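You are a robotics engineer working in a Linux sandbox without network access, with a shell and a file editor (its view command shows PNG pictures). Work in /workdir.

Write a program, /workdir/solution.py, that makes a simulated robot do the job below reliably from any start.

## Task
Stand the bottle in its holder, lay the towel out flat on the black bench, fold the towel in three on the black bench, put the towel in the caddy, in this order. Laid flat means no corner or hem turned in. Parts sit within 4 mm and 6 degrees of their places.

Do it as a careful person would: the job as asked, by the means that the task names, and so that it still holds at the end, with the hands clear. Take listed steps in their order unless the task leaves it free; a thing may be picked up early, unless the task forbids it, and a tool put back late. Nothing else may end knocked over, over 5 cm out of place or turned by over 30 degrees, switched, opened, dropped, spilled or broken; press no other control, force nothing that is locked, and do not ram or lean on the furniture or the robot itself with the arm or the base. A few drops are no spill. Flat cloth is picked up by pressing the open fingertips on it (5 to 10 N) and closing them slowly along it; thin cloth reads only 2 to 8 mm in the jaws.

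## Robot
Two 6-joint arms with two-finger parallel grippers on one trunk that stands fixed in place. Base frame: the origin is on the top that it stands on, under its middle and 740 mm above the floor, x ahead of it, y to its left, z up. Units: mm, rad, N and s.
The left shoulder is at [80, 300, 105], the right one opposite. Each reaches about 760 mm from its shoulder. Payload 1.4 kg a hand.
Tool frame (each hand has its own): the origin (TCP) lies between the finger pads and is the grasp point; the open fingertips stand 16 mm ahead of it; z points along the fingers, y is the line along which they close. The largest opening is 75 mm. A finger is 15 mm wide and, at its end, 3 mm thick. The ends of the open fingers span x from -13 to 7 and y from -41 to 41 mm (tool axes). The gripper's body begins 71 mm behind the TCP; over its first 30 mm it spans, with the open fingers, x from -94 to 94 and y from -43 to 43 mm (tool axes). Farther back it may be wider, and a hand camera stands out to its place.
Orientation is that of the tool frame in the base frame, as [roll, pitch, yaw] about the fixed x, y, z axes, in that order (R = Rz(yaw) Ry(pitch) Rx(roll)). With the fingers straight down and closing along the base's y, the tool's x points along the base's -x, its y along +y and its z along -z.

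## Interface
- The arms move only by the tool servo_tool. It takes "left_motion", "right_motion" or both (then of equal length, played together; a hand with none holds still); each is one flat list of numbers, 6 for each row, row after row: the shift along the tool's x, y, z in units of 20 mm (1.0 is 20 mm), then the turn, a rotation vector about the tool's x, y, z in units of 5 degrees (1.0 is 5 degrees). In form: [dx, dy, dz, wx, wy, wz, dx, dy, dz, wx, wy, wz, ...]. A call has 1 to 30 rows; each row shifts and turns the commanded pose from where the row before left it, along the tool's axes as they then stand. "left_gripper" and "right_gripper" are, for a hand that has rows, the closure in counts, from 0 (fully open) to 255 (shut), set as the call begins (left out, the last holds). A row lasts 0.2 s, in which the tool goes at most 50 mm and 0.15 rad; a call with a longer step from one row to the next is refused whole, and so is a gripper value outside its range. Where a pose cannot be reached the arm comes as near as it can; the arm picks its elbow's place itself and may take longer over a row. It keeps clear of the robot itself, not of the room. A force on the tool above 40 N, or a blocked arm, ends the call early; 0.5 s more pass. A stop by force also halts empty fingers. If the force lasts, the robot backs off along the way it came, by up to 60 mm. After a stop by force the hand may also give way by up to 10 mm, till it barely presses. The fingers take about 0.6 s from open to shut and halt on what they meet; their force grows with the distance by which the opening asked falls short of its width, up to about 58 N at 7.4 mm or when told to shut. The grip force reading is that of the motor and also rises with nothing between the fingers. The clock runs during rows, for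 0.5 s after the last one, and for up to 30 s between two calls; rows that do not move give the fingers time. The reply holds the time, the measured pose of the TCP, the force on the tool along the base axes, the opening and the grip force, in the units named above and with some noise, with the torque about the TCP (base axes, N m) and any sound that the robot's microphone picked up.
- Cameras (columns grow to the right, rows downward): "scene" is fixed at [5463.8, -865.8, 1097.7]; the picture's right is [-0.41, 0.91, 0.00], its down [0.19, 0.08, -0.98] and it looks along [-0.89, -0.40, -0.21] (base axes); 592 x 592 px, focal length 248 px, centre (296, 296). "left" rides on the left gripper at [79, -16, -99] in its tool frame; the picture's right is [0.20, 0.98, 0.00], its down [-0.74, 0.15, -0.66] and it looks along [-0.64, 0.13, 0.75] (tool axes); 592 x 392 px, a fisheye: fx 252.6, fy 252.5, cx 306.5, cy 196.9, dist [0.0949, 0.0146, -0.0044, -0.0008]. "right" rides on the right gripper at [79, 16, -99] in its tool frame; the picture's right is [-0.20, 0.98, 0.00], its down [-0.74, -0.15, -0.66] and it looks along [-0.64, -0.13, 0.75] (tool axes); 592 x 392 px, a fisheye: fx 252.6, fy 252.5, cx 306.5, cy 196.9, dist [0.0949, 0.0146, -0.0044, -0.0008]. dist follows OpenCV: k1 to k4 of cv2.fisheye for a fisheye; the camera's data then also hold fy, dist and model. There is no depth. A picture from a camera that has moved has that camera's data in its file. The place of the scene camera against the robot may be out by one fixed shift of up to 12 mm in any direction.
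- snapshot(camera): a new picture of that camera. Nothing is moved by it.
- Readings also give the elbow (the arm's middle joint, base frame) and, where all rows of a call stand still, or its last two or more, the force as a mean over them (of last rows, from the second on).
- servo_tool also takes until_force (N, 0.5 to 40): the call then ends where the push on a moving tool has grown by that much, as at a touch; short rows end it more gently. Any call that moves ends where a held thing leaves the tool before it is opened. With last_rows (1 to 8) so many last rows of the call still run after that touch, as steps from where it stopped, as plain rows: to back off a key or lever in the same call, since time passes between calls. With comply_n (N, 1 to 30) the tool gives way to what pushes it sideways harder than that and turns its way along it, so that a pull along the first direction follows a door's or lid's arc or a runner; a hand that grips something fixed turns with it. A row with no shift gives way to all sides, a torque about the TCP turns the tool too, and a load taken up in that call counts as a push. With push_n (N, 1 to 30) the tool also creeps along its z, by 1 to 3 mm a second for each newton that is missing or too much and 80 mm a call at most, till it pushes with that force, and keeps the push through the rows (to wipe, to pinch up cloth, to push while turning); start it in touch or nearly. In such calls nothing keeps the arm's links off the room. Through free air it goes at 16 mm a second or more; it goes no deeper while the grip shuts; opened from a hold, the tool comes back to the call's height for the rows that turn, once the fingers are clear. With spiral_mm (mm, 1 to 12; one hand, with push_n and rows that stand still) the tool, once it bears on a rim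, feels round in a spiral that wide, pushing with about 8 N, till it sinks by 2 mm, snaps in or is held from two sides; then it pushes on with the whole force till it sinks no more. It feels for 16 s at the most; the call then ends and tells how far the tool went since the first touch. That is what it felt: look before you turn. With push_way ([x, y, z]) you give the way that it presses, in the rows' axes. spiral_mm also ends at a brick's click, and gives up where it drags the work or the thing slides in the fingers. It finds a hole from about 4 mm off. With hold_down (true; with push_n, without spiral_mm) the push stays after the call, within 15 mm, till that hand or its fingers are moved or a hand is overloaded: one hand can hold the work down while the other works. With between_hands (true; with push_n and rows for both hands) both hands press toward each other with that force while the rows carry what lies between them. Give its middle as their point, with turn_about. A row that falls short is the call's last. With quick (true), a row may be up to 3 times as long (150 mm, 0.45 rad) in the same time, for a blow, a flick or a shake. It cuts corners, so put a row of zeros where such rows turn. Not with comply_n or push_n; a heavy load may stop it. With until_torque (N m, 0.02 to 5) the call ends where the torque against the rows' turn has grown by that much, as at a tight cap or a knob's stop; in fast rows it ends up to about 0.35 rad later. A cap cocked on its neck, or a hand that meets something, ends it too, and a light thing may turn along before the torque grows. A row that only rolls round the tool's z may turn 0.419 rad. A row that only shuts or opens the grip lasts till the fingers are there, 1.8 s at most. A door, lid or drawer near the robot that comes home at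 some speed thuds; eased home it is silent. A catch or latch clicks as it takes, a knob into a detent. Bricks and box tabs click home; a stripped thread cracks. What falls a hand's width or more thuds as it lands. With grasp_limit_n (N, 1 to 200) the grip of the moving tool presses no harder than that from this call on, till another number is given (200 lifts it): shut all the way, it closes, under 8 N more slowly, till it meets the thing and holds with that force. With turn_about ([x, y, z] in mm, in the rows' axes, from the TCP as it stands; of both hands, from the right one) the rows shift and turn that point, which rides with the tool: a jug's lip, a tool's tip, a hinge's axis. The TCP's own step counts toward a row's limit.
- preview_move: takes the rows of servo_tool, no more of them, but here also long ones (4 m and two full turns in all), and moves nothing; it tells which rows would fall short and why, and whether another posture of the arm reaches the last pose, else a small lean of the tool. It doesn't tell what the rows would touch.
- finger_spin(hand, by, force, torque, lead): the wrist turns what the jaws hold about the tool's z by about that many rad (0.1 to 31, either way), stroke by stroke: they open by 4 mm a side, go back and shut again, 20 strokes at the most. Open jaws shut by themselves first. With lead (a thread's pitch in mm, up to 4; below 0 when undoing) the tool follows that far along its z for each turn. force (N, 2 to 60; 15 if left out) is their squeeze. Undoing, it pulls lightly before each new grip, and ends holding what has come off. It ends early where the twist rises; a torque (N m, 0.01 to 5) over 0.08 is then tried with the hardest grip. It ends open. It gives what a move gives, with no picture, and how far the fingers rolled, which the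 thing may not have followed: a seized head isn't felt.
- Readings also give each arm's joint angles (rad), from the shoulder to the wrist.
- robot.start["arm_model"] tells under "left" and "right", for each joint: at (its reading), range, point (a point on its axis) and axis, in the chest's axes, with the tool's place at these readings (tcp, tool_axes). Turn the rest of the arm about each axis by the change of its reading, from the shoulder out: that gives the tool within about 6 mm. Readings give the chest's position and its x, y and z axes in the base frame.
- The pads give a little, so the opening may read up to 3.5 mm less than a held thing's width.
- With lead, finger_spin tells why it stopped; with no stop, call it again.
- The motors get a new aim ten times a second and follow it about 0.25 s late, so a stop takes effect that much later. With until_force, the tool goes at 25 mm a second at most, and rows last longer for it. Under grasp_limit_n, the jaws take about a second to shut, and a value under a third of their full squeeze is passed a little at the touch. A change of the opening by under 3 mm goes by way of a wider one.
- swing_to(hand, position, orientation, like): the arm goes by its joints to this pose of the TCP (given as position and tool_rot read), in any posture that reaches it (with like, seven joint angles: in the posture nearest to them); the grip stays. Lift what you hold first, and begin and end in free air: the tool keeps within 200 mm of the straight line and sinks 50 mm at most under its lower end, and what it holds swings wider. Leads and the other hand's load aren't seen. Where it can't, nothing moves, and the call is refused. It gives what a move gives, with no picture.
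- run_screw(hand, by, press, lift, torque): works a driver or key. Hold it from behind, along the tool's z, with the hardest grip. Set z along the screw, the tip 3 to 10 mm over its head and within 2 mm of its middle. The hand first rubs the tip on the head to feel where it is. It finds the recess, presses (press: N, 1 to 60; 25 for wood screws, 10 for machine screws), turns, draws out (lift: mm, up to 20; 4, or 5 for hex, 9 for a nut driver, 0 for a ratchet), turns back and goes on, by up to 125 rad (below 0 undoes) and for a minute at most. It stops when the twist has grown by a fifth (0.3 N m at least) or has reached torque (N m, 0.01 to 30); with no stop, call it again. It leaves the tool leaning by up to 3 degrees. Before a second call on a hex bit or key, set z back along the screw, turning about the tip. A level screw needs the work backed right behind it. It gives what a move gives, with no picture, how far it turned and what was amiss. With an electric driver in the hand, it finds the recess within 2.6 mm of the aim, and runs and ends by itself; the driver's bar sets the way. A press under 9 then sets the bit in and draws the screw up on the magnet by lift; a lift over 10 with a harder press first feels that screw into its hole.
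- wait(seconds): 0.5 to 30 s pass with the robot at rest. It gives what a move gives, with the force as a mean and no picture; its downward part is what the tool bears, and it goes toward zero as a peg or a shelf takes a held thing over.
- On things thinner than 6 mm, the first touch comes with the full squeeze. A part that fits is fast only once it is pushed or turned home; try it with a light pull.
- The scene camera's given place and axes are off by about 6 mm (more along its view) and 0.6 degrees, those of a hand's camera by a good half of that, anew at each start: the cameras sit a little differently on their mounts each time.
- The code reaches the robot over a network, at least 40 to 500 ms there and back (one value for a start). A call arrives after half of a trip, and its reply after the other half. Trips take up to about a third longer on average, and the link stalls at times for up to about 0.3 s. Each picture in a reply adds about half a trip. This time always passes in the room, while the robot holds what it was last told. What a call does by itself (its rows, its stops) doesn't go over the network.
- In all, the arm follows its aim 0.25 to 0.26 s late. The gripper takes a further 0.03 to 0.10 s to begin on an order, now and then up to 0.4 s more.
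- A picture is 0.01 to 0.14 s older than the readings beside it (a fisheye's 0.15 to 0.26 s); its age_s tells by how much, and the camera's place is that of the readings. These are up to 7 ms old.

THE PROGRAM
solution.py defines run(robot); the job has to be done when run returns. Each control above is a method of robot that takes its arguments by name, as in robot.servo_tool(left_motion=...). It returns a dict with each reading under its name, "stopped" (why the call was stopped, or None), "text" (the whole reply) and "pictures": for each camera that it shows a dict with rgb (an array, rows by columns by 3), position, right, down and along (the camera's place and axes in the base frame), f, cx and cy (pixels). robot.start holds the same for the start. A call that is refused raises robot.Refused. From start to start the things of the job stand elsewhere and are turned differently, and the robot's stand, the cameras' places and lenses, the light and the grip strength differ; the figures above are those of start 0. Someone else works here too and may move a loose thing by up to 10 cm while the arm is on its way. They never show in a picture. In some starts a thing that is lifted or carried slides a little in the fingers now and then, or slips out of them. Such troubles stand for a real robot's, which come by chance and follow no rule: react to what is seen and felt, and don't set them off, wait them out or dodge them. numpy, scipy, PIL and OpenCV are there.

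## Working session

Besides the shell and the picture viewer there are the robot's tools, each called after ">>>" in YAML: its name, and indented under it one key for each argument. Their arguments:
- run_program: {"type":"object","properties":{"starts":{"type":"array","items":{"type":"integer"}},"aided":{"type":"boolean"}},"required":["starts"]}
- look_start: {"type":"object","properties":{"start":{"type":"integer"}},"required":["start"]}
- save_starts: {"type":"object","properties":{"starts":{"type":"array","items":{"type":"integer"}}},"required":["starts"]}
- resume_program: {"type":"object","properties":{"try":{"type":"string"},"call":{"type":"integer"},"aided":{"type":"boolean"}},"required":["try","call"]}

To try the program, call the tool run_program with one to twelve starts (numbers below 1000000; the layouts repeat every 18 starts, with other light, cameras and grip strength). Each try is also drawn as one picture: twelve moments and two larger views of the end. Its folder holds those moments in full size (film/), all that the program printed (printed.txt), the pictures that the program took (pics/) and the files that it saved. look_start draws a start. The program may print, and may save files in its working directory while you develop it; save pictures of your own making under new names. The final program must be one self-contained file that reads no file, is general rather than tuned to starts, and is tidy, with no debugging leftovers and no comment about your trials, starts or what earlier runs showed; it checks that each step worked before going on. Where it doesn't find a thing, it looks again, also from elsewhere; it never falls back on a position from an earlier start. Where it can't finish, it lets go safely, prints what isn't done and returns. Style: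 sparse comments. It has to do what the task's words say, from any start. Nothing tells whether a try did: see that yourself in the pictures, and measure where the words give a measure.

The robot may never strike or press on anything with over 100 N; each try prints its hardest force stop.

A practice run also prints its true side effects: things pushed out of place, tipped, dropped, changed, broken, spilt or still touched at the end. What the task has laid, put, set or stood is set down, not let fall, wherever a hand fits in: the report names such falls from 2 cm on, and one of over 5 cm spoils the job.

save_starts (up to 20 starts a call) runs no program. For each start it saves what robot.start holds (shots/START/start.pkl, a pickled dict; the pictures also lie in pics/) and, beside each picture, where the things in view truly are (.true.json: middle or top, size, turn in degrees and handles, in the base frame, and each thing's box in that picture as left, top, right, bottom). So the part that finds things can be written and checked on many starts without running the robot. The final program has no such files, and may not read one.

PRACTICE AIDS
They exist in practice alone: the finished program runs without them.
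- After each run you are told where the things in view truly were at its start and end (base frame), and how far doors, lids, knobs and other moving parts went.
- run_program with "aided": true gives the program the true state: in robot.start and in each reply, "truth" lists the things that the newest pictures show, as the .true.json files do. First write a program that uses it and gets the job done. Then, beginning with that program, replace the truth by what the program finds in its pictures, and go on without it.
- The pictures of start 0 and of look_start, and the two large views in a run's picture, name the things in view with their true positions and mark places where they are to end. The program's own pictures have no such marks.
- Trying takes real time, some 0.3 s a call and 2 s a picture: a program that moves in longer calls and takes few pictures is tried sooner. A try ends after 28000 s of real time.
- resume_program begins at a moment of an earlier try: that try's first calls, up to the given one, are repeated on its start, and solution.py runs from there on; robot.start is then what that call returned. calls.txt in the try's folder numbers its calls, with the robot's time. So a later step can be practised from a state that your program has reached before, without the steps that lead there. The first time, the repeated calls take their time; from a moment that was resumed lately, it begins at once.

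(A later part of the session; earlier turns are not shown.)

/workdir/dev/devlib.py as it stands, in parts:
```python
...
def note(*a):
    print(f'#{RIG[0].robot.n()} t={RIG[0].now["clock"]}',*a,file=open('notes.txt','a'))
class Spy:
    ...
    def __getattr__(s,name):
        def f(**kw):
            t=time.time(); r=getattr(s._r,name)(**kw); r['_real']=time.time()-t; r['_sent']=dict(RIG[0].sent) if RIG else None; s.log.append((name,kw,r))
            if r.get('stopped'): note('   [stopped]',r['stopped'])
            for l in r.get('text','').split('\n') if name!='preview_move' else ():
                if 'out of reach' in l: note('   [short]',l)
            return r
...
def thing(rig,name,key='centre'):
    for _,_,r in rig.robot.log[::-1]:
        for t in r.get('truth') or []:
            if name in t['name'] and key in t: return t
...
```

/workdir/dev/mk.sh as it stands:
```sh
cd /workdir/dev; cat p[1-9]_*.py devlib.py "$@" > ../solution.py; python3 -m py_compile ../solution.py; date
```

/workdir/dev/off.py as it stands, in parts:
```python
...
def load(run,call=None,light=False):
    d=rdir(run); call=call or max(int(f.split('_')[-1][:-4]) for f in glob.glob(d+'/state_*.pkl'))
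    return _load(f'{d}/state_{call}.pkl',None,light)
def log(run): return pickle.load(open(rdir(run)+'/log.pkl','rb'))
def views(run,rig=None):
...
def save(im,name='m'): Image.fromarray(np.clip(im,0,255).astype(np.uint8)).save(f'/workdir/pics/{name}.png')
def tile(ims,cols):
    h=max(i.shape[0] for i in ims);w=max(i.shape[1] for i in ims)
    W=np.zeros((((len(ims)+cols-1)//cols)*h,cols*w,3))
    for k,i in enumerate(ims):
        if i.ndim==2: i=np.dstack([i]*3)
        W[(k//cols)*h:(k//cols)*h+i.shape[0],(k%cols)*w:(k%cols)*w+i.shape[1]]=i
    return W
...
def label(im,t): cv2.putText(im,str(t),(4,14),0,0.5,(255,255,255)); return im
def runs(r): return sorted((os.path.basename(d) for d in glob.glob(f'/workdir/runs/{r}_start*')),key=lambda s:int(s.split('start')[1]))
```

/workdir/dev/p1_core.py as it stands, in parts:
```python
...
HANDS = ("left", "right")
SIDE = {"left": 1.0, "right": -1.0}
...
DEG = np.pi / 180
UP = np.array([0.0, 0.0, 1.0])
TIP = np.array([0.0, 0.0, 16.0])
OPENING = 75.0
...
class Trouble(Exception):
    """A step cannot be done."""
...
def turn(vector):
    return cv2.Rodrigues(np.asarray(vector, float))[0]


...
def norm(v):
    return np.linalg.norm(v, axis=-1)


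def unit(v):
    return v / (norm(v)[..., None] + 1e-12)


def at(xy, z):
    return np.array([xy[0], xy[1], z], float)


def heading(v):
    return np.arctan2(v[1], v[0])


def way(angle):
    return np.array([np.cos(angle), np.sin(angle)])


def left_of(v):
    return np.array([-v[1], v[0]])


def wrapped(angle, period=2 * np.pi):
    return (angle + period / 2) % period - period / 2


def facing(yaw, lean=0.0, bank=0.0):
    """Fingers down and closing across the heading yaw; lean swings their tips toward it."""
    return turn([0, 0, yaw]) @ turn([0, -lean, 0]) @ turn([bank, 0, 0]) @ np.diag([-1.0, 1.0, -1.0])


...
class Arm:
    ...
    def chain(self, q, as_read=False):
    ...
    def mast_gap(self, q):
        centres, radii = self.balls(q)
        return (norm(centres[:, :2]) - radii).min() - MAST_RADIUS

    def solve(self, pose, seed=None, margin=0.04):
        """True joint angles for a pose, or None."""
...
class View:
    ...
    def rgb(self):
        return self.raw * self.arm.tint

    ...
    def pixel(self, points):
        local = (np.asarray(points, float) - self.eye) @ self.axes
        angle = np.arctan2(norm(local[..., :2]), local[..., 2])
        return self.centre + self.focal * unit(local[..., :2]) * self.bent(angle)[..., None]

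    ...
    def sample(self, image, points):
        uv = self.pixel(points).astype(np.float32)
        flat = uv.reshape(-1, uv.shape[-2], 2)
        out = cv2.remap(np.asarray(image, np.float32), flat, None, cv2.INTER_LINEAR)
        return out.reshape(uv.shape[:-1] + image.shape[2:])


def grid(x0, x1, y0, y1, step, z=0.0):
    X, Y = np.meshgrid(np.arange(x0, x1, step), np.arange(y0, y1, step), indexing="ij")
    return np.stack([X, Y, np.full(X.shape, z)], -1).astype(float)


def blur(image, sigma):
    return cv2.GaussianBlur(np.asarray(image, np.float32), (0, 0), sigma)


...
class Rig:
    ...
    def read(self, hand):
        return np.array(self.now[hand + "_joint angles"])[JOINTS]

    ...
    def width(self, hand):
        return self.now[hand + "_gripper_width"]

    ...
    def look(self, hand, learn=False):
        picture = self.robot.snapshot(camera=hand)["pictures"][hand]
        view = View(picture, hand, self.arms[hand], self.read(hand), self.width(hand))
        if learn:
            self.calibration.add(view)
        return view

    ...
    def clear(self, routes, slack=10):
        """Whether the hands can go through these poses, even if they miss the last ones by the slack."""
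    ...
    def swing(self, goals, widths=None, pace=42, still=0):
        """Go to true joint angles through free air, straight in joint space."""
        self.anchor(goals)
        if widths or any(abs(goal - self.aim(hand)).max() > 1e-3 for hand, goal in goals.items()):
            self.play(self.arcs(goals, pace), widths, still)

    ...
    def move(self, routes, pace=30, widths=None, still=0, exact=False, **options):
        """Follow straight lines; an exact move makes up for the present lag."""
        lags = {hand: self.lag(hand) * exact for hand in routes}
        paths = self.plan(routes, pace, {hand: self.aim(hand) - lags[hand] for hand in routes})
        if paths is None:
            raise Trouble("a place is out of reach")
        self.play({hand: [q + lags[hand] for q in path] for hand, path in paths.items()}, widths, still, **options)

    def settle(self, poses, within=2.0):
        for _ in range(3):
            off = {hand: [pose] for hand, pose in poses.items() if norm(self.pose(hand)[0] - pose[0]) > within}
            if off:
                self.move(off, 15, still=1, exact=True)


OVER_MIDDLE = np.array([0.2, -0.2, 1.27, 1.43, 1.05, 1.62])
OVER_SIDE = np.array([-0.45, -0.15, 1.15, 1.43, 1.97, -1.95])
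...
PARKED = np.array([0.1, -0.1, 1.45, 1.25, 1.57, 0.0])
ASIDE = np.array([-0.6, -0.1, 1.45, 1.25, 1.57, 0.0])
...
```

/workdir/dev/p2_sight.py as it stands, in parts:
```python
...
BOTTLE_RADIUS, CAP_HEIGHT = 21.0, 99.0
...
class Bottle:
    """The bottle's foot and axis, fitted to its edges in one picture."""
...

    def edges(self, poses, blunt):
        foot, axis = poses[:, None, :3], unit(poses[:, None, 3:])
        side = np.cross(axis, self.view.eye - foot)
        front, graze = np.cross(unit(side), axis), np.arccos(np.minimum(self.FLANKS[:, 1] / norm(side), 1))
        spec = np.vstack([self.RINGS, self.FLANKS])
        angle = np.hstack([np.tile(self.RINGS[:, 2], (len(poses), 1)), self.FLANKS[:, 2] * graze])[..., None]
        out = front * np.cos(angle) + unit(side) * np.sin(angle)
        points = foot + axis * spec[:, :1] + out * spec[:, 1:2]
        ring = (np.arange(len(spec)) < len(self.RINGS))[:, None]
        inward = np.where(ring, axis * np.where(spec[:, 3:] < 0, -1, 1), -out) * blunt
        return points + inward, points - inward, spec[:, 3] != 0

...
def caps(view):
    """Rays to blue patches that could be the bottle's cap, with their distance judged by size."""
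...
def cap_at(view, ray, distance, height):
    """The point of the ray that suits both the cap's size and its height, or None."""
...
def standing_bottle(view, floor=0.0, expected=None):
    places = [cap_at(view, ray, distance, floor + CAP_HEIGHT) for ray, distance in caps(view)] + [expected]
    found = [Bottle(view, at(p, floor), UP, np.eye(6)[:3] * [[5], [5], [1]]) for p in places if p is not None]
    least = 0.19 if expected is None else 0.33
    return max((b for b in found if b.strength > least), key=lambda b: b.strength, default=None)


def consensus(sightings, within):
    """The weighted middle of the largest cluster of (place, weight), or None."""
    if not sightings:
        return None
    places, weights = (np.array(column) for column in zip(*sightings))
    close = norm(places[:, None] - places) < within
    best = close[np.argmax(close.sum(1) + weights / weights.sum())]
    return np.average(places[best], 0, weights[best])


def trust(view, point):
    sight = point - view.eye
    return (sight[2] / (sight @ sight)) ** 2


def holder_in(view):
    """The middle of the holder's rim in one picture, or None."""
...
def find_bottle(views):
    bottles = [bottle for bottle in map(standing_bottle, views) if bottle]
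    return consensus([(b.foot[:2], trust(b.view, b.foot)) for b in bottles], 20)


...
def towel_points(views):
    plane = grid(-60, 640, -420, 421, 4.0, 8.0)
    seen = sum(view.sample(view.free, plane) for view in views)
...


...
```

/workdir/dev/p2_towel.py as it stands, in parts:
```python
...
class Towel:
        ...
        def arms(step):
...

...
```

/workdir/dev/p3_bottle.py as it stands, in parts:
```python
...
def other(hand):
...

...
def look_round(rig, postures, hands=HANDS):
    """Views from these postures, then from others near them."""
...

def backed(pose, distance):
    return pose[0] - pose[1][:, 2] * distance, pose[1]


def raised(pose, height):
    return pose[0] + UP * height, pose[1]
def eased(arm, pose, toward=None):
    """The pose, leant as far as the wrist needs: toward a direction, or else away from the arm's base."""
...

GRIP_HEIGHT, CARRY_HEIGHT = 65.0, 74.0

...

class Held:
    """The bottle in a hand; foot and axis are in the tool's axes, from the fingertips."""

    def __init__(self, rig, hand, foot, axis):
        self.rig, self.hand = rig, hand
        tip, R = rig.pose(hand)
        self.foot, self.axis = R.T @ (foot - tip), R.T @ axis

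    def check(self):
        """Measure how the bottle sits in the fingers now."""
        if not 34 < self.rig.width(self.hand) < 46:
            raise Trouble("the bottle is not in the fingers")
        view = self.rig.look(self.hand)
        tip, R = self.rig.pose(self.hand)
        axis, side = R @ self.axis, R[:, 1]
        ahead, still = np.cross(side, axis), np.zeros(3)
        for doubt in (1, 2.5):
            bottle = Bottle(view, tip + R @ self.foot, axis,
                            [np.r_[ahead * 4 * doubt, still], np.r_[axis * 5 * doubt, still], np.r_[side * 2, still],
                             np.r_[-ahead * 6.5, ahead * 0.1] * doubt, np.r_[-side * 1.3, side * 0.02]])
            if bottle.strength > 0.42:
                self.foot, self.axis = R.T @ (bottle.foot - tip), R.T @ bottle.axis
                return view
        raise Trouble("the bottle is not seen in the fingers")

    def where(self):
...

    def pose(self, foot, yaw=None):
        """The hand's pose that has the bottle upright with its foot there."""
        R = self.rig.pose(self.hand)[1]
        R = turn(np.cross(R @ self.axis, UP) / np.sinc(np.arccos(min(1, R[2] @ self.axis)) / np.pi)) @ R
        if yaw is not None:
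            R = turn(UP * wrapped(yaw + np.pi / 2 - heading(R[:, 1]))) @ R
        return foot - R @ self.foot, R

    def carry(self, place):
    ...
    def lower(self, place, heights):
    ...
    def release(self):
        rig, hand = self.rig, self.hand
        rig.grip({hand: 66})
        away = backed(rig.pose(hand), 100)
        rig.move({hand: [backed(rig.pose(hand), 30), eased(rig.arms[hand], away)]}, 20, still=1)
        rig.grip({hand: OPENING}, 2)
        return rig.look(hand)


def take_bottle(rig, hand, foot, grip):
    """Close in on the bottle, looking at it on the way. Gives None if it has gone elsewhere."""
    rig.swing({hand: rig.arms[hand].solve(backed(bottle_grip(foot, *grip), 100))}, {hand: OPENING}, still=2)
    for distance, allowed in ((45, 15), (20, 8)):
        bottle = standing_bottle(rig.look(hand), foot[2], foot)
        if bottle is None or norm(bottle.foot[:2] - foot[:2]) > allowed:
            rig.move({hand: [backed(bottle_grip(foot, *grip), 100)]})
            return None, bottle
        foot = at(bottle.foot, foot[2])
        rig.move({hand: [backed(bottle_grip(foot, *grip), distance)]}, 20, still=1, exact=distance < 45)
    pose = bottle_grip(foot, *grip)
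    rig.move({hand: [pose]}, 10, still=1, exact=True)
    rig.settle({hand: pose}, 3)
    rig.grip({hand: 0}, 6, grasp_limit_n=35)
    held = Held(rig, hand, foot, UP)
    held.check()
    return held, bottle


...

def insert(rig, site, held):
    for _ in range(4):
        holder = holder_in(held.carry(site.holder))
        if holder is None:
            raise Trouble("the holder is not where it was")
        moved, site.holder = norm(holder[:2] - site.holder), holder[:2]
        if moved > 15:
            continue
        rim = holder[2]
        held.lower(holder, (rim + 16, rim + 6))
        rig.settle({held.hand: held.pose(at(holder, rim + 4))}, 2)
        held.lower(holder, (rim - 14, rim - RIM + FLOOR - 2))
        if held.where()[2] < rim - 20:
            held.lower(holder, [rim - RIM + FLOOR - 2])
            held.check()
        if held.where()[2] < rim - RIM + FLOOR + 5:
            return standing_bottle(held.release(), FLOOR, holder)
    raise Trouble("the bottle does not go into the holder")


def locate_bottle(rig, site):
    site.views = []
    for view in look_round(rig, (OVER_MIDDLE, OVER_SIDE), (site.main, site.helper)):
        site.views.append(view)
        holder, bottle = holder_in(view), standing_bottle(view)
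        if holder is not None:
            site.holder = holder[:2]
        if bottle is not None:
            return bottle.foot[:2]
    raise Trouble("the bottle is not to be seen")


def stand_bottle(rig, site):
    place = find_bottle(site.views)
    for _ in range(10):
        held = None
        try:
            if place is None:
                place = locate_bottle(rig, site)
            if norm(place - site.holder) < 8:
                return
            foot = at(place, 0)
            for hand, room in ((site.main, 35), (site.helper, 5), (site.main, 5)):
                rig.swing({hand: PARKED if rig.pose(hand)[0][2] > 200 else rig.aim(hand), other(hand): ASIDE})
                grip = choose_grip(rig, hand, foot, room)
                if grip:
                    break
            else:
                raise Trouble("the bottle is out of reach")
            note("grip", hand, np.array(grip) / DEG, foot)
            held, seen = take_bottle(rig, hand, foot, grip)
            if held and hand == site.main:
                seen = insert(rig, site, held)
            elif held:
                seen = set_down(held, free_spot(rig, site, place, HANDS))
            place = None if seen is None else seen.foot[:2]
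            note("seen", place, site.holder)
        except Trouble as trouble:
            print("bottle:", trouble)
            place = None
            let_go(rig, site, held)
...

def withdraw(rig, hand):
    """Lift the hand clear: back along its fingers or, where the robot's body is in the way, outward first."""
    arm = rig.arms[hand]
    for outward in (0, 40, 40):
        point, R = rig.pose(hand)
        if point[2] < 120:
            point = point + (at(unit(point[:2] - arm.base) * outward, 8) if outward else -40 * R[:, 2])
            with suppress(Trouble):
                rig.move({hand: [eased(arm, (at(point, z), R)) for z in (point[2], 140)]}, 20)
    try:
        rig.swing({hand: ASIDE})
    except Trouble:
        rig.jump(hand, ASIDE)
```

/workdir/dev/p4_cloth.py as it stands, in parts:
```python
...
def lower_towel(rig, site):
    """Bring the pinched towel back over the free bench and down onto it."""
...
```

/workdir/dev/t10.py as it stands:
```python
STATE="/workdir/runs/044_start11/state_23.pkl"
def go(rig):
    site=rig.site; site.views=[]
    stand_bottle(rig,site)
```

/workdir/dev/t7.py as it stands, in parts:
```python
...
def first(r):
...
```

View /workdir/pics/m.png

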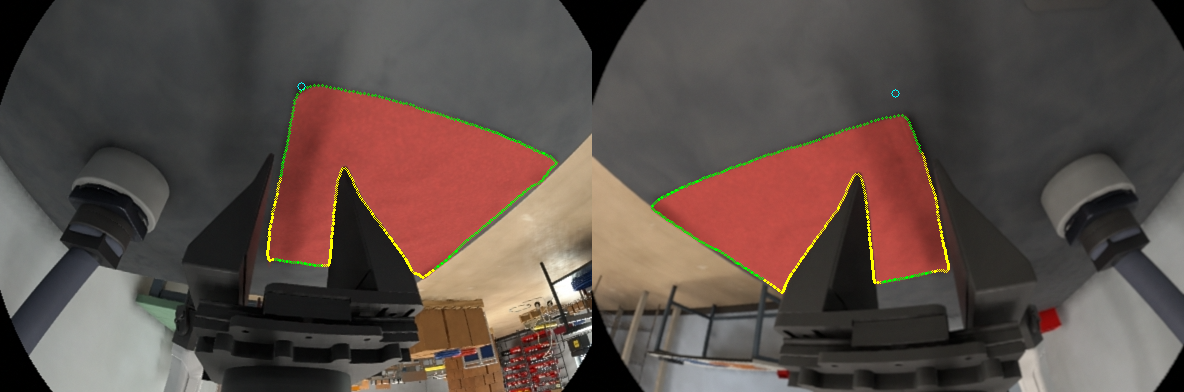

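```bash
cd /workdir/dev; python3 - <<'EOF'
p='p2_sight.py'; s=open(p).read()
s=s.replace('''    def edges(self, poses, blunt):''','''    def stands(self):
        return self.axis[2] > 0.97

    def edges(self, poses, blunt):''')
a=s.index("def consensus")
s=s[:a]+'''def fallen_bottle(view, expected=None):
    """The bottle if it lies on the bench or leans on something."""
    guesses = [(expected.foot, expected.axis)] if expected else []
    white = blur(np.log(view.rgb.min(2) + 8), 1.5)
    for ray, distance in caps(view):
        for tilt in (90 * DEG, 58 * DEG):
            cap = cap_at(view, ray, distance, BOTTLE_RADIUS * np.sin(tilt) + CAP_HEIGHT * np.cos(tilt))
            if cap is not None:
                axes = np.array([at(way(yaw * DEG) * np.sin(tilt), np.cos(tilt)) for yaw in range(0, 360, 6)])
                axis = axes[view.sample(white, cap - axes[:, None] * np.arange(45, 90, 5)[:, None]).mean(1).argmax()]
                guesses.append((cap - axis * CAP_HEIGHT, axis))
    found = []
    for foot, axis in guesses:
        side, still = unit(np.cross(UP, axis)), np.zeros(3)
        sight = view.eye - foot
        up = np.cross(axis, side) * (0.01 if axis[2] < 0.15 else 0.12)
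        found.append(Bottle(view, foot, axis, [(6, 0, 0, 0, 0, 0), (0, 6, 0, 0, 0, 0), np.r_[unit(sight) * 2, still],
                                               np.r_[-side * 10, side * 0.1], np.r_[still, up]]))
    return max((b for b in found if b.strength > 0.3 and b.axis[2] < 0.8), key=lambda b: b.strength, default=None)


def bottle_in(view, expected=None):
    """The bottle on the bench in one picture, standing or fallen, or None."""
    upright = expected and expected.stands()
    standing = standing_bottle(view, 0, expected.foot if upright else None)
    fallen = fallen_bottle(view, None if upright else expected)
    return fallen if fallen and (not standing or fallen.strength > standing.strength + 0.08) else standing


'''+s[a:]
s=s.replace('''    bottles = [bottle for bottle in map(standing_bottle, views) if bottle]
    return consensus([(b.foot[:2], trust(b.view, b.foot)) for b in bottles], 20)
''','''    """The standing bottle, at the place on which most views agree, or None."""
    bottles = [bottle for bottle in map(standing_bottle, views) if bottle]
    if not bottles:
        return None
    bottles[0].foot = at(consensus([(b.foot[:2], trust(b.view, b.foot)) for b in bottles], 20), 0)
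    return bottles[0]
''')
open(p,'w').write(s)

p='p3_bottle.py'; s=open(p).read()
a=s.index("GRIP_HEIGHT, CARRY_HEIGHT"); b=s.index("class Held")
s=s[:a]+'''CARRY_HEIGHT = 74.0
LAST_RESORT = 1000
Grip = namedtuple("Grip", "hand yaw lean")


def bottle_grip(bottle, grip):
    R = facing(grip.yaw, grip.lean)
    return bottle.foot + (65 * UP if bottle.stands() else 55 * bottle.axis + 4 * UP) + R @ TIP, R


def can_stand(axis):
    """Whether a bottle held with its axis this way, in tool axes, can be stood on the bench."""
    return axis[0] < 0.2 and axis[2] < -0.53


def grips_on(rig, hand, bottle, room):
    """The (cost, grip, route) of each way in which this arm reaches the bottle, cheapest first."""
    arm, options = rig.arms[hand], []
    if bottle.stands():
        grips = [(abs(swerve) + cost, Grip(hand, heading(bottle.foot[:2] - arm.base) + swerve * DEG, lean * DEG))
                 for lean, cost in ((30, 0), (20, 30), (45, LAST_RESORT)) for swerve in range(-75, 76, 15)]
    else:
        grips = [(abs(lean), Grip(hand, heading(bottle.axis) + yaw, lean * DEG))
                 for yaw in (0, np.pi) for lean in range(-45, 46, 10)]
    for cost, grip in grips:
        pose = point, R = bottle_grip(bottle, grip)
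        route = [backed(pose, 100), backed(pose, 45), pose, raised(pose, CARRY_HEIGHT), pose]
        joints = [arm.solve(p) for p in route]
        if all(q is not None for q in joints) and backed(pose, 87)[0][2] - 94 * abs(R[2, 0]) > 14:
            gap = min(map(arm.mast_gap, joints))
            if gap > room:
                options.append((cost + 3 * max(0, 50 - gap) + LAST_RESORT * (not can_stand(bottle.axis @ R)), grip, route))
    return sorted(options, key=lambda option: option[0])


def choose_grip(rig, site, bottle, failed):
    """The best grip that is in reach and unlike those that failed; by the caddy's hand if that has room."""
    def fresh(grip):
        return not any(grip.hand == old.hand and grip.lean == old.lean and abs(wrapped(grip.yaw - old.yaw)) < 8 * DEG
                       for old in failed)

    for last_resort in (False, True):
        for hand, room in ((site.main, 35), (site.helper, 5), (site.main, 5)):
            options = [(grip, route) for cost, grip, route in grips_on(rig, hand, bottle, room)
                       if (cost >= LAST_RESORT) == last_resort and fresh(grip)][:14]
            if options:
                rig.swing({hand: PARKED if rig.pose(hand)[0][2] > 200 else rig.aim(hand), other(hand): ASIDE})
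            for slack in (16, 6):
                for grip, route in options:
                    if rig.clear({hand: route}, slack):
                        return grip
    failed.clear()
    raise Trouble("the bottle is out of reach")


'''+s[b:]
s=s.replace('''    def check(self):
        """Measure how the bottle sits in the fingers now."""
        if not 34 < self.rig.width(self.hand) < 46:
            raise Trouble("the bottle is not in the fingers")
''','''    def felt(self):
        return 34 < self.rig.width(self.hand) < 46

    def check(self):
        """Measure how the bottle sits in the fingers now."""
        if not self.felt():
            raise Trouble("the bottle is not in the fingers")
''')
s=s.replace('''    def pose(self, foot, yaw=None):
        """The hand's pose that has the bottle upright with its foot there."""
        R = self.rig.pose(self.hand)[1]
        R = turn(np.cross(R @ self.axis, UP) / np.sinc(np.arccos(min(1, R[2] @ self.axis)) / np.pi)) @ R
''','''    def pose(self, foot, yaw=None, lying=False):
        """The hand's pose that has the bottle upright, or lying, with its foot there."""
        R = self.rig.pose(self.hand)[1]
        axis = R @ self.axis
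        aim = unit(at(axis, 0)) if lying else UP
        R = turn(np.cross(axis, aim) / np.sinc(np.arccos(min(1, axis @ aim)) / np.pi)) @ R
''')
a=s.index("def take_bottle"); b=s.index("def insert")
s=s[:a]+'''def take_bottle(rig, bottle, grip):
    """Close in on the bottle, looking at it on the way. Gives it as held, or None and what was seen in its stead."""
    hand, pose = grip.hand, bottle_grip(bottle, grip)
    rig.swing({hand: rig.arms[hand].solve(backed(pose, 100))}, {hand: OPENING}, still=2)
    for distance, allowed in ((45, 15), (20, 8)):
        before, bottle = bottle, bottle_in(rig.look(hand), bottle)
        if not bottle or norm((bottle.foot - before.foot)[:2]) > allowed or bottle.axis @ before.axis < 0.97:
            rig.move({hand: [backed(pose, 100)]})
            return None, bottle
        bottle.foot[2] *= not bottle.stands()
        pose = bottle_grip(bottle, grip)
        rig.move({hand: [backed(pose, distance)]}, 20, still=1, exact=distance < 45)
    rig.move({hand: [pose]}, 10, still=1, exact=True)
    rig.settle({hand: pose}, 3)
    rig.grip({hand: 0}, 6, grasp_limit_n=35)
    held = Held(rig, hand, bottle.foot, bottle.axis)
    if bottle.stands() or not held.felt():
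        held.check()
    else:
        rig.move({hand: [raised(pose, 60)]}, 20)
    return held, None


def free_spot(rig, site, held, hands):
    """A bare place on the bench for the held bottle, which these hands reach."""
    spots = grid(140, site.front - 70, -340, 341, 10.0).reshape(-1, 3)[:, :2]
    reach = np.array([norm(spots - rig.arms[hand].base) for hand in hands])
    cloth = towel_points(site.views)
    gap = norm(spots[:, None] - cloth[::max(1, len(cloth) // 500)]).min(1) if len(cloth) else np.full(len(spots), 99.0)
    least = np.interp(-held.axis[2], [0.55, 0.8], [370, 250]) if can_stand(held.axis) else 280
    fine = (norm(spots - rig.arms[held.hand].base) > least) & (reach.min(0) > 250) & (reach.max(0) < 530)
    fine &= (norm(spots) > 230) & (gap > 45)
    if not fine.any():
        raise Trouble("there is no free place on the bench")
    cost = norm(spots - held.where()[:2]) + 0.5 * reach.max(0) + 8 * np.maximum(0, 90 - gap)
    return spots[fine][np.argmin(cost[fine])]


def lay_down(held, place):
    """Lay a fallen bottle across the arm's reach, from where it can be stood up."""
    rig, hand, arm = held.rig, held.hand, held.rig.arms[held.hand]
    radial = heading(place - arm.base)
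    for yaw in sorted(radial + np.array([-90, 90]) * DEG, key=lambda yaw: left_of(way(yaw)) @ -rig.pose(hand)[1][:2, 1]):
        point, R = held.pose(UP * (BOTTLE_RADIUS - 1), yaw, lying=True)
        pose = at(place, point[2]), R
        if rig.clear({hand: [raised(pose, 100), pose]}):
            rig.swing({hand: arm.solve(raised(pose, 100))}, pace=25)
            rig.move({hand: [raised(pose, 25)]}, 20, still=1)
            rig.move({hand: [pose]}, 10, still=1, exact=True)
            return
    raise Trouble("the bottle cannot be laid down")


def set_down(rig, site, held, hands):
    """Put the bottle on the free bench, standing if the grip allows it. Gives it as it is then seen."""
    place = free_spot(rig, site, held, hands)
    if not can_stand(held.axis):
        lay_down(held, place)
        return bottle_in(held.release())
    held.carry(place)
    held.lower(place, (25, 8, -1))
    for _ in range(2):
        if held.where()[2] > 2:
            held.lower(place, [-2])
    return standing_bottle(held.release(), 0, place)


'''+s[b:]
a=s.index("def locate_bottle"); b=s.index("def withdraw")
s=s[:a]+'''def locate_bottle(rig, site):
    site.views = []
    for view in look_round(rig, (OVER_MIDDLE, OVER_SIDE), (site.main, site.helper)):
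        site.views.append(view)
        holder, bottle = holder_in(view), bottle_in(view)
        if holder is not None:
            site.holder = holder[:2]
        if bottle:
            return bottle
    raise Trouble("the bottle is not to be seen")


def stand_bottle(rig, site):
    bottle, failed = find_bottle(site.views), []
    for _ in range(12):
        grip = held = None
        try:
            bottle = bottle or locate_bottle(rig, site)
            note("seen", bottle.foot, bottle.axis * 100, round(bottle.strength, 2), site.holder, thing(rig, 'bottle') and (thing(rig, 'bottle')['centre'], thing(rig, 'bottle').get('tilt')))
            if bottle.stands() and norm(bottle.foot[:2] - site.holder) < 8:
                return
            stood, grip = bottle.stands(), choose_grip(rig, site, bottle, failed)
            note("grip", grip.hand, round(grip.yaw / DEG), round(grip.lean / DEG))
            held, bottle = take_bottle(rig, bottle, grip)
            if held and stood and grip.hand == site.main and grip.lean < 40 * DEG:
                bottle = insert(rig, site, held)
            elif held:
                bottle = set_down(rig, site, held, HANDS if stood else [grip.hand])
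        except Trouble as trouble:
            print("standing the bottle:", trouble)
            bottle = None
            if grip and not held:
                failed.append(grip)
            let_go(rig, site, held)
    raise Trouble("the bottle is not in its holder")


def let_go(rig, site, held=None):
    """Put down what the hands hold and lift them clear."""
    for _ in range(2):
        try:
            if held and held.felt():
                set_down(rig, site, held, [held.hand])
            elif rig.laden:
                lower_towel(rig, site)
        except Trouble as trouble:
            print("letting go:", trouble)
    rig.grip({hand: 60 for hand in HANDS})
    rig.laden.clear()
    for hand in sorted(HANDS, key=lambda hand: -SIDE[hand] * rig.pose(hand)[0][1]) * 2:
        withdraw(rig, hand)


'''+s[b:]
open(p,'w').write(s)
EOF
cat > q.py <<'EOF'
from off import *
import time
rig=load('044_start11',23)
for v in views('053_start11',rig)[:24]:
    t=time.time(); s=standing_bottle(v); f=fallen_bottle(v)
    if s or f: print(v.i,v.hand,s and (s.foot,round(s.strength,2)),f and (f.foot+53*f.axis,round(heading(f.axis)/DEG),round(np.arccos(f.axis[2])/DEG),round(f.strength,2)),round(time.time()-t,2))
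print('standing cases')
for run in runs('054')+runs('050')[6:]:
    rig=load(run,23); out=[]
    for v in views(run,rig):
        if v.i>100: break
        s=standing_bottle(v); f=fallen_bottle(v)
        if f: out.append((v.i,s and round(s.strength,2),round(f.strength,2)))
    print(run,[tuple(x and float(x) for x in o) for o in out])
EOF
python3 q.py
```

```text
7 right None (array([ 13.4, -76.9,  54.6]), 108, 48, np.float64(0.57)) 0.26
24 left (array([  6.4, -36.8,   0.2]), np.float64(0.21)) (array([ 11.5, -75.2,  52.1]), 109, 51, np.float64(0.51)) 0.26
34 right None (array([ 13.9, -77.1,  54.6]), 108, 48, np.float64(0.58)) 0.26
51 left (array([  7.3, -36.3,   0.3]), np.float64(0.2)) (array([ 11.9, -75.1,  52.3]), 109, 51, np.float64(0.51)) 0.26
61 right None (array([ 13.9, -77.1,  54.2]), 108, 49, np.float64(0.58)) 0.26
standing cases
054_start0 []
054_start1 []
054_start2 [(14.0, 0.42, 0.31)]
054_start3 [(15.0, 0.44, 0.32)]
054_start4 []
054_start5 []
054_start7 []
054_start9 []
054_start12 []
054_start15 []
054_start16 []
054_start17 []
050_start6 []
050_start9 []
050_start10 []
050_start11 []
050_start13 []
050_start14 []
```

```bash
cd /workdir/dev; sed -i 's/    for _ in range(12):\n        grip = held/XX/' p3_bottle.py; sh mk.sh t10.py; sed -i 's/    for _ in range(12):$/    for _ in range(6):/' ../solution.py
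```

```text
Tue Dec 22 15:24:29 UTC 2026
```

>>> resume_program:
  try: "044_start11"
  call: 196
  aided: true

```text
start 11: the program ran to its end; ended at 548 s after 63 calls; force stops 0; side effects: care bottle is still touched; picture: runs/055_start11/film.png
truly, at the start (base frame, mm): towel middle [300.0, 84.0, 14.0], its own corners [[340.0, 62.0, 1.0], [380.0, 117.0, 1.0], [195.0, 112.0, 1.0], [205.0, -46.0, 1.0]], 36% lying open; black bench top [125.0, 300.0, 0.0], turned 90.0 degrees; caddy top [265.0, 600.0, 4.0], turned 90.0 degrees; caddy middle [265.0, 630.0, 21.0], turned 90.0 degrees
truly, at the end (base frame, mm): lens cleaner bottle middle [22.0, -75.0, 49.0], turned -129.0 degrees; towel middle [300.0, 84.0, 14.0], its own corners [[340.0, 62.0, 1.0], [380.0, 117.0, 1.0], [195.0, 112.0, 1.0], [205.0, -46.0, 1.0]], 36% lying open; black bench top [125.0, 300.0, 0.0], turned 90.0 degrees; caddy top [265.0, 600.0, 4.0], turned 90.0 degrees; caddy middle [265.0, 630.0, 21.0], turned 90.0 degrees
standing the bottle: the bottle is out of reach
standing the bottle: the bottle is out of reach
standing the bottle: the bottle is out of reach
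standing the bottle: the bottle is out of reach
standing the bottle: the bottle is out of reach
standing the bottle: the bottle is out of reach
TROUBLE the bottle is not in its holder
```

```bash
cd /workdir/dev; cat ../runs/055_start11/notes.txt | cut -c1-220
```

```text
#1007 t=443.4 seen [  26.4 -114.8   18.7] [-24.5  71.1  65.9] 0.58 [281.5 713.6] ([22.0, -75.0, 49.0], 50)
#1017 t=462.6 seen [  26.1 -114.5   19.3] [-24.3  70.6  66.6] 0.58 [281.5 713.6] ([22.0, -75.0, 49.0], 50)
#1027 t=481.6 seen [  26.5 -114.5   19.3] [-23.6  70.9  66.5] 0.58 [281.5 713.6] ([22.0, -75.0, 49.0], 50)
#1037 t=500.6 seen [  26.3 -114.5   19.5] [-23.2  71.   66.5] 0.58 [281.5 713.6] ([22.0, -75.0, 49.0], 50)
#1047 t=519.4 seen [  26.5 -114.9   18.8] [-24.1  71.1  66.1] 0.58 [281.5 713.6] ([22.0, -75.0, 49.0], 50)
#1057 t=538.8 seen [  26.1 -115.1   19.3] [-23.9  71.4  65.8] 0.58 [281.5 713.6] ([22.0, -75.0, 49.0], 50)
#1062 t=547.5 Traceback (most recent call last):
  File "solution.py", line 2027, in run
    try: go(rig)
         ~~^^^^^
  File "solution.py", line 2036, in go
    stand_bottle(rig,site)
    ~~~~~~~~~~~~^^^^^^^^^^
  File "solution.py", line 1304, in stand_bottle
    raise Trouble("the bottle is not in its holder")
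<run_path>.Trouble: the bottle is not in its holder

#1062 t=547.5 MARK end
#1062 t=547.5 real time in calls 227
```

```bash
cd /workdir/dev; cat > q.py <<'EOF'
from off import *
rig=load('044_start11',23)
v=[v for v in views('055_start11',rig)][:6]
b=[x for x in map(bottle_in,v) if x][0]; print(b.foot,b.axis)
arm=rig.arms['right']
for yaw in (0,np.pi):
  for lean in range(-45,66,10):
    g=Grip('right',heading(b.axis)+yaw,lean*DEG); pose=bottle_grip(b,g)
    J=[arm.solve(p) for p in [backed(pose,100),backed(pose,45),pose,raised(pose,74)]]
    print(round(yaw),lean,pose[0],[None if q is None else round(arm.mast_gap(q)) for q in J], round(backed(pose, 87)[0][2] - 94 * abs(pose[1][2, 0])))
L=log('055_start11')
for n,k,r in L[:22]:
    if n=='preview_move': print(r['text'][:300].replace('\n',' | '))
EOF
python3 q.py
```

```text
[  26.4 -114.8   18.7] [-0.2  0.7  0.7]
0 -45 [ 16.6 -86.4  47.7] [None, None, None, None] 43
0 -35 [ 15.9 -84.4  45.9] [None, None, None, None] 63
0 -25 [ 15.1 -82.1  44.5] [None, None, -67, None] 84
0 -15 [ 14.2 -79.6  43.6] [None, -72, -77, None] 103
0 -5 [ 13.3 -77.1  43.1] [None, -76, -73, -73] 122
0 5 [ 12.4 -74.4  43.1] [-78, -76, -79, -79] 122
0 15 [ 11.5 -71.8  43.6] [-52, -66, -78, -78] 103
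0 25 [ 10.7 -69.3  44.5] [-2, -25, -44, -44] 84
0 35 [  9.9 -67.1  45.9] [49, 16, -10, -10] 63
0 45 [  9.2 -65.   47.7] [83, 46, 15, 15] 43
0 55 [  8.6 -63.3  49.8] [93, 49, 14, 14] 23
0 65 [  8.1 -62.   52.2] [101, 52, 13, 13] 4
3 -45 [  9.2 -65.   47.7] [81, None, None, None] 43
3 -35 [  9.9 -67.1  45.9] [None, None, None, None] 63
3 -25 [ 10.7 -69.3  44.5] [None, None, None, None] 84
3 -15 [ 11.5 -71.8  43.6] [None, None, None, None] 103
3 -5 [ 12.4 -74.4  43.1] [None, None, None, None] 122
3 5 [ 13.3 -77.1  43.1] [None, None, None, None] 122
3 15 [ 14.2 -79.6  43.6] [None, None, None, None] 103
3 25 [ 15.1 -82.1  44.5] [None, None, None, None] 84
3 35 [ 15.9 -84.4  45.9] [None, None, None, None] 63
3 45 [ 16.6 -86.4  47.7] [None, None, None, None] 43
3 55 [ 17.1 -88.1  49.8] [None, None, None, None] 23
3 65 [ 17.6 -89.4  52.2] [None, None, None, None] 4
right hand would fall short: row 8, 9, 10, 11 (row 8: the arm would meet the robot's body; short by 28.0 mm and 0.157 rad; another posture of the arm reaches the last pose)
right hand would fall short: row 8, 9, 10, 11 (row 8: the arm would meet the robot's body; short by 28.0 mm and 0.157 rad; another posture of the arm reaches the last pose)
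right hand would fall short: row 8, 9, 10, 11 (row 8: the arm would meet the robot's body; short by 26.0 mm and 0.14 rad; another posture of the arm reaches the last pose)
right hand would fall short: row 8, 9, 10, 11 (row 8: the arm would meet the robot's body; short by 26.0 mm and 0.14 rad; another posture of the arm reaches the last pose)
```

```bash
cd /workdir/dev; python3 - <<'EOF'
p='p3_bottle.py'; s=open(p).read()
s=s.replace('''def can_stand(axis):''','''def standoff(pose):
    return raised(backed(pose, 52), 42)


def can_stand(axis):''')
s=s.replace("route = [backed(pose, 100), backed","route = [standoff(pose), backed")
s=s.replace("solve(backed(pose, 100))","solve(standoff(pose))").replace("[backed(pose, 100)]","[standoff(pose)]")
s=s.replace('''        away = backed(rig.pose(hand), 100)
        rig.move({hand: [backed(rig.pose(hand), 30), eased(rig.arms[hand], away)]}, 20, still=1)''','''        rig.move({hand: [backed(rig.pose(hand), 35), eased(rig.arms[hand], standoff(rig.pose(hand)))]}, 20, still=1)''')
open(p,'w').write(s)
EOF
grep -n "100)" p3_bottle.py; sh mk.sh t10.py; sed -i 's/    for _ in range(12):$/    for _ in range(6):/' ../solution.py
```

```text
248:        if rig.clear({hand: [raised(pose, 100), pose]}):
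249:            rig.swing({hand: arm.solve(raised(pose, 100))}, pace=25)
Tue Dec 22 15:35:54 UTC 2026
```

>>> resume_program:
  try: "044_start11"
  call: 196
  aided: true

```text
start 11: the program ran to its end; ended at 548 s after 63 calls; force stops 0; side effects: care bottle is still touched; picture: runs/056_start11/film.png
truly, at the start (base frame, mm): towel middle [300.0, 84.0, 14.0], its own corners [[340.0, 62.0, 1.0], [380.0, 117.0, 1.0], [195.0, 112.0, 1.0], [205.0, -46.0, 1.0]], 36% lying open; black bench top [125.0, 300.0, 0.0], turned 90.0 degrees; caddy top [265.0, 600.0, 4.0], turned 90.0 degrees; caddy middle [265.0, 630.0, 21.0], turned 90.0 degrees
truly, at the end (base frame, mm): lens cleaner bottle middle [22.0, -75.0, 49.0], turned -129.0 degrees; towel middle [300.0, 84.0, 14.0], its own corners [[340.0, 62.0, 1.0], [380.0, 117.0, 1.0], [195.0, 112.0, 1.0], [205.0, -46.0, 1.0]], 36% lying open; black bench top [125.0, 300.0, 0.0], turned 90.0 degrees; caddy top [265.0, 600.0, 4.0], turned 90.0 degrees; caddy middle [265.0, 630.0, 21.0], turned 90.0 degrees
standing the bottle: the bottle is out of reach
standing the bottle: the bottle is out of reach
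standing the bottle: the bottle is out of reach
standing the bottle: the bottle is out of reach
standing the bottle: the bottle is out of reach
standing the bottle: the bottle is out of reach
TROUBLE the bottle is not in its holder
```

```bash
cd /workdir/dev; cat ../runs/056_start11/notes.txt | cut -c1-220
```

```text
#1007 t=443.4 seen [  26.7 -114.5   19.1] [-24.   70.3  66.9] 0.58 [281.5 713.6] ([22.0, -75.0, 49.0], 50)
#1017 t=462.4 seen [  26.  -114.5   19.2] [-23.8  70.8  66.5] 0.58 [281.5 713.6] ([22.0, -75.0, 49.0], 50)
#1027 t=481.5 seen [  25.5 -112.9   19.3] [-23.4  70.7  66.7] 0.58 [281.5 713.6] ([22.0, -75.0, 49.0], 50)
#1037 t=500.5 seen [  26.3 -115.    18.9] [-24.4  70.7  66.4] 0.58 [281.5 713.6] ([22.0, -75.0, 49.0], 50)
#1047 t=519.4 seen [  25.8 -114.8   19.3] [-23.5  70.8  66.6] 0.57 [281.5 713.6] ([22.0, -75.0, 49.0], 50)
#1057 t=538.8 seen [  26.7 -114.2   19.2] [-23.7  71.1  66.2] 0.58 [281.5 713.6] ([22.0, -75.0, 49.0], 50)
#1062 t=547.7 Traceback (most recent call last):
  File "solution.py", line 2030, in run
    try: go(rig)
         ~~^^^^^
  File "solution.py", line 2039, in go
    stand_bottle(rig,site)
    ~~~~~~~~~~~~^^^^^^^^^^
  File "solution.py", line 1307, in stand_bottle
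    raise Trouble("the bottle is not in its holder")
<run_path>.Trouble: the bottle is not in its holder

#1062 t=547.7 MARK end
#1062 t=547.7 real time in calls 201
```

```bash
cd /workdir/dev; cat > q.py <<'EOF'
from off import *
L=log('056_start11')
for n,k,r in L[:12]:
    if n=='preview_move': print(r['text'][:400].replace('\n',' | '))
rig=load('044_start11',23); arm=rig.arms['right']
v=[v for v in views('056_start11',rig)][:6]
b=[x for x in map(bottle_in,v) if x][0]
np.set_printoptions(precision=2)
for lean in (35,40,45,55):
    pose=bottle_grip(b,Grip('right',heading(b.axis),lean*DEG))
    for p in (standoff(pose),raised(backed(pose,30),50),backed(pose,45),pose):
        q=arm.solve(p); P=arm.chain(q)[2]; print(lean,q,'elbow',P[2].round(),'wrist',P[3].round(),P[4].round(),P[5].round(),round(arm.mast_gap(q)))
print(arm.limits, arm.points)
EOF
python3 q.py
```

```text
right hand would fall short: row 9, 10 (row 9: the arm would meet the robot's body; short by 37.0 mm and 0.0 rad; another posture of the arm reaches the last pose)
right hand would fall short: row 9, 10 (row 9: the arm would meet the robot's body; short by 37.0 mm and 0.0 rad; another posture of the arm reaches the last pose)
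35 [ 1.67 -0.68  2.25  0.97  1.44 -0.18] elbow [  73. -446.  309.] wrist [  46. -202.  367.] [  39. -128.  328.] [  36. -141.  277.] 21
35 [ 1.69 -0.63  2.28  0.89  1.45 -0.17] elbow [  74. -437.  315.] wrist [  43. -190.  357.] [  34. -116.  318.] [  32. -129.  267.] 8
35 [ 1.68 -0.69  2.45  0.78  1.44 -0.17] elbow [  74. -448.  306.] wrist [  45. -198.  319.] [  37. -124.  281.] [  35. -137.  229.] 17
35 [ 1.72 -0.56  2.54  0.55  1.46 -0.15] elbow [  75. -419.  327.] wrist [  38. -174.  282.] [  28. -100.  244.] [  26. -113.  192.] -9
40 [ 1.64 -0.78  2.33  0.91  1.4  -0.19] elbow [  70. -466.  290.] wrist [  51. -223.  355.] [  46. -146.  322.] [  41. -155.  270.] 42
40 [ 1.67 -0.73  2.36  0.83  1.42 -0.17] elbow [  73. -457.  299.] wrist [  48. -210.  346.] [  40. -133.  314.] [  36. -142.  262.] 28
40 [ 1.65 -0.8   2.53  0.73  1.41 -0.18] elbow [  72. -470.  287.] wrist [  50. -219.  307.] [  44. -142.  275.] [  39. -151.  223.] 38
40 [ 1.7  -0.64  2.62  0.48  1.44 -0.15] elbow [  76. -439.  314.] wrist [  43. -192.  273.] [  33. -115.  241.] [  30. -124.  189.] 8
45 [ 1.61 -0.89  2.41  0.85  1.36 -0.2 ] elbow [  64. -486.  270.] wrist [  55. -244.  341.] [  52. -164.  315.] [  45. -169.  262.] 51
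45 [ 1.64 -0.83  2.43  0.77  1.39 -0.18] elbow [  70. -475.  281.] wrist [  52. -229.  333.] [  46. -149.  307.] [  40. -154.  255.] 36
45 [ 1.62 -0.91  2.61  0.68  1.37 -0.19] elbow [  68. -489.  265.] wrist [  54. -239.  294.] [  50. -159.  268.] [  44. -164.  215.] 46
45 [ 1.68 -0.73  2.69  0.41  1.41 -0.15] elbow [  75. -457.  299.] wrist [  47. -209.  262.] [  38. -130.  236.] [  33. -134.  184.] 16
55 [ 1.5  -1.1   2.57  0.76  1.24 -0.23] elbow [  43. -516.  221.] wrist [  59. -280.  308.] [  65. -197.  295.] [  54. -194.  243.] 55
55 [ 1.57 -1.03  2.59  0.65  1.3  -0.19] elbow [  58. -508.  238.] wrist [  57. -264.  302.] [  57. -181.  290.] [  48. -177.  238.] 38
55 [ 1.53 -1.15  2.76  0.61  1.27 -0.21] elbow [  49. -522.  211.] wrist [  59. -275.  262.] [  62. -192.  249.] [  52. -188.  197.] 50
55 [ 1.64 -0.92  2.84  0.27  1.36 -0.14] elbow [  71. -491.  263.] wrist [  53. -241.  235.] [  48. -158.  223.] [  40. -154.  171.] 15
[[-2.58  3.02]
 [-1.54  2.06]
 [ 0.03  3.05]
 [-1.54  1.54]
 [ 0.03  3.11]
 [-2.06  2.06]] [[  59.9 -299.9   63.9]
 [  79.9 -299.7  104.8]
 [ 196.3 -298.9  341.8]
 [ 447.9 -297.   359.8]
 [ 485.4 -296.8  284.7]
 [ 444.9 -296.8  250.5]]
```

```bash
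cd /workdir/dev; python3 - <<'EOF'
p='p3_bottle.py'; s=open(p).read()
s=s.replace('''def standoff(pose):
    return raised(backed(pose, 52), 42)
''','''def standoff(pose, distance=90):
    return pose[0] + unit(1.3 * UP - pose[1][:, 2]) * distance, pose[1]
''')
s=s.replace("backed(pose, 45), pose, raised(pose, CARRY_HEIGHT), pose]","standoff(pose, 45), raised(pose, CARRY_HEIGHT), pose]")
s=s.replace("[backed(pose, distance)]","[standoff(pose, distance)]")
s=s.replace("[backed(rig.pose(hand), 35), eased(","[standoff(rig.pose(hand), 35), eased(")
s=s.replace("backed(pose, 87)[0][2] - 94 * abs(R[2, 0]) > 14","point[2] - 87 * R[2, 2] - 94 * abs(R[2, 0]) > 14")
s=s.replace('''def backed(pose, distance):
    return pose[0] - pose[1][:, 2] * distance, pose[1]


''','')
open(p,'w').write(s)
EOF
grep -n "backed" p*.py; sh mk.sh t10.py; sed -i 's/    for _ in range(12):$/    for _ in range(5):/' ../solution.py
```

```text
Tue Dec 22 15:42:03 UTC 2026
```

>>> resume_program:
  try: "044_start11"
  call: 196
  aided: true

```text
start 11: the program ran to its end; ended at 556 s after 62 calls; force stops 0; side effects: care bottle is still touched; picture: runs/057_start11/film.png
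truly, at the start (base frame, mm): towel middle [300.0, 84.0, 14.0], its own corners [[340.0, 62.0, 1.0], [380.0, 117.0, 1.0], [195.0, 112.0, 1.0], [205.0, -46.0, 1.0]], 36% lying open; black bench top [125.0, 300.0, 0.0], turned 90.0 degrees; caddy top [265.0, 600.0, 4.0], turned 90.0 degrees; caddy middle [265.0, 630.0, 21.0], turned 90.0 degrees
truly, at the end (base frame, mm): lens cleaner bottle middle [22.0, -75.0, 49.0], turned -129.0 degrees; towel middle [300.0, 84.0, 14.0], its own corners [[340.0, 62.0, 1.0], [380.0, 117.0, 1.0], [195.0, 112.0, 1.0], [205.0, -46.0, 1.0]], 36% lying open; black bench top [125.0, 300.0, 0.0], turned 90.0 degrees; caddy top [265.0, 600.0, 4.0], turned 90.0 degrees; caddy middle [265.0, 630.0, 21.0], turned 90.0 degrees
standing the bottle: a move was stopped (out of reach)
standing the bottle: the bottle is out of reach
standing the bottle: a move was stopped (out of reach)
standing the bottle: the bottle is out of reach
standing the bottle: a move was stopped (out of reach)
TROUBLE the bottle is not in its holder
```

```bash
cd /workdir/dev; cat ../runs/057_start11/notes.txt | cut -c1-220
```

```text
#1007 t=443.5 seen [  26.9 -114.2   18.9] [-23.9  70.6  66.7] 0.58 [281.5 713.6] ([22.0, -75.0, 49.0], 50)
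#1009 t=448.2 grip right 109 45
#1012 t=452.1    [short] right hand out of reach, approached as far as the arm can: row 2 (row 2: the arm would meet the robot's body; short by 5.0 mm and 0.0 rad)
#1014 t=455.3    [short] right hand out of reach, approached as far as the arm can: row 1 (row 1: the arm would meet the robot's body; short by 19.0 mm and 0.0 rad)
#1022 t=473.1 seen [  26.2 -114.5   19.3] [-23.6  70.8  66.6] 0.59 [281.5 713.6] ([22.0, -75.0, 49.0], 50)
#1029 t=489.6 seen [  26.5 -115.2   19.2] [-23.1  71.2  66.3] 0.58 [281.5 713.6] ([22.0, -75.0, 49.0], 50)
#1031 t=494.3 grip right 108 45
#1034 t=498.2    [short] right hand out of reach, approached as far as the arm can: row 3 (row 3: the arm would meet the robot's body; short by 16.0 mm and 0.0 rad)
#1036 t=501.5    [short] right hand out of reach, approached as far as the arm can: row 1 (row 1: the arm would meet the robot's body; short by 19.0 mm and 0.0 rad)
#1044 t=519.1 seen [  26.2 -114.8   19.2] [-23.8  71.1  66.2] 0.58 [281.5 713.6] ([22.0, -75.0, 49.0], 50)
#1051 t=535.7 seen [  26.4 -115.2   19.5] [-23.4  71.4  66. ] 0.58 [281.5 713.6] ([22.0, -75.0, 49.0], 50)
#1053 t=540.4 grip right 108 45
#1056 t=544.3    [short] right hand out of reach, approached as far as the arm can: row 3 (row 3: the arm would meet the robot's body; short by 14.0 mm and 0.0 rad)
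#1058 t=547.6    [short] right hand out of reach, approached as far as the arm can: row 1 (row 1: the arm would meet the robot's body; short by 20.0 mm and 0.0 rad)
#1061 t=555.5 Traceback (most recent call last):
  File "solution.py", line 2026, in run
    try: go(rig)
         ~~^^^^^
  File "solution.py", line 2035, in go
    stand_bottle(rig,site)
    ~~~~~~~~~~~~^^^^^^^^^^
  File "solution.py", line 1303, in stand_bottle
    raise Trouble("the bottle is not in its holder")
<run_path>.Trouble: the bottle is not in its holder

#1061 t=555.5 MARK end
#1061 t=555.5 real time in calls 227
```

```bash
cd /workdir/dev; cat > q.py <<'EOF'
from off import *
rig=load('054_start5',23); ims=[]
for v in rig.calibration.views:
    c=v.pixel([0,0,120.])
    if not(30<c[0]<560 and 20<c[1]<370): continue
    # side view: the plane through the mast's axis that faces the camera
    s=left_of(unit(-v.eye[:2])); G=grid(-20,520,-110,110,1.0)[...,:2]
    P=G[...,:1]*UP+G[...,1:]*at(s,0); im=np.ascontiguousarray((v.sample(v.rgb,P)*1.5)[::-1].clip(0,255).astype(np.uint8))
    for r,col in ((50,(0,255,0)),(25,(255,255,0))):
        for k in (-1,1): im[::6,110+k*r]=col
    for z in range(0,501,100): im[519-z,::5]=(255,0,255)
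    ims.append(label(im,v.eye.round()))
save(tile(ims[:7],7))
EOF
python3 q.py
```

```text
(no output)
```

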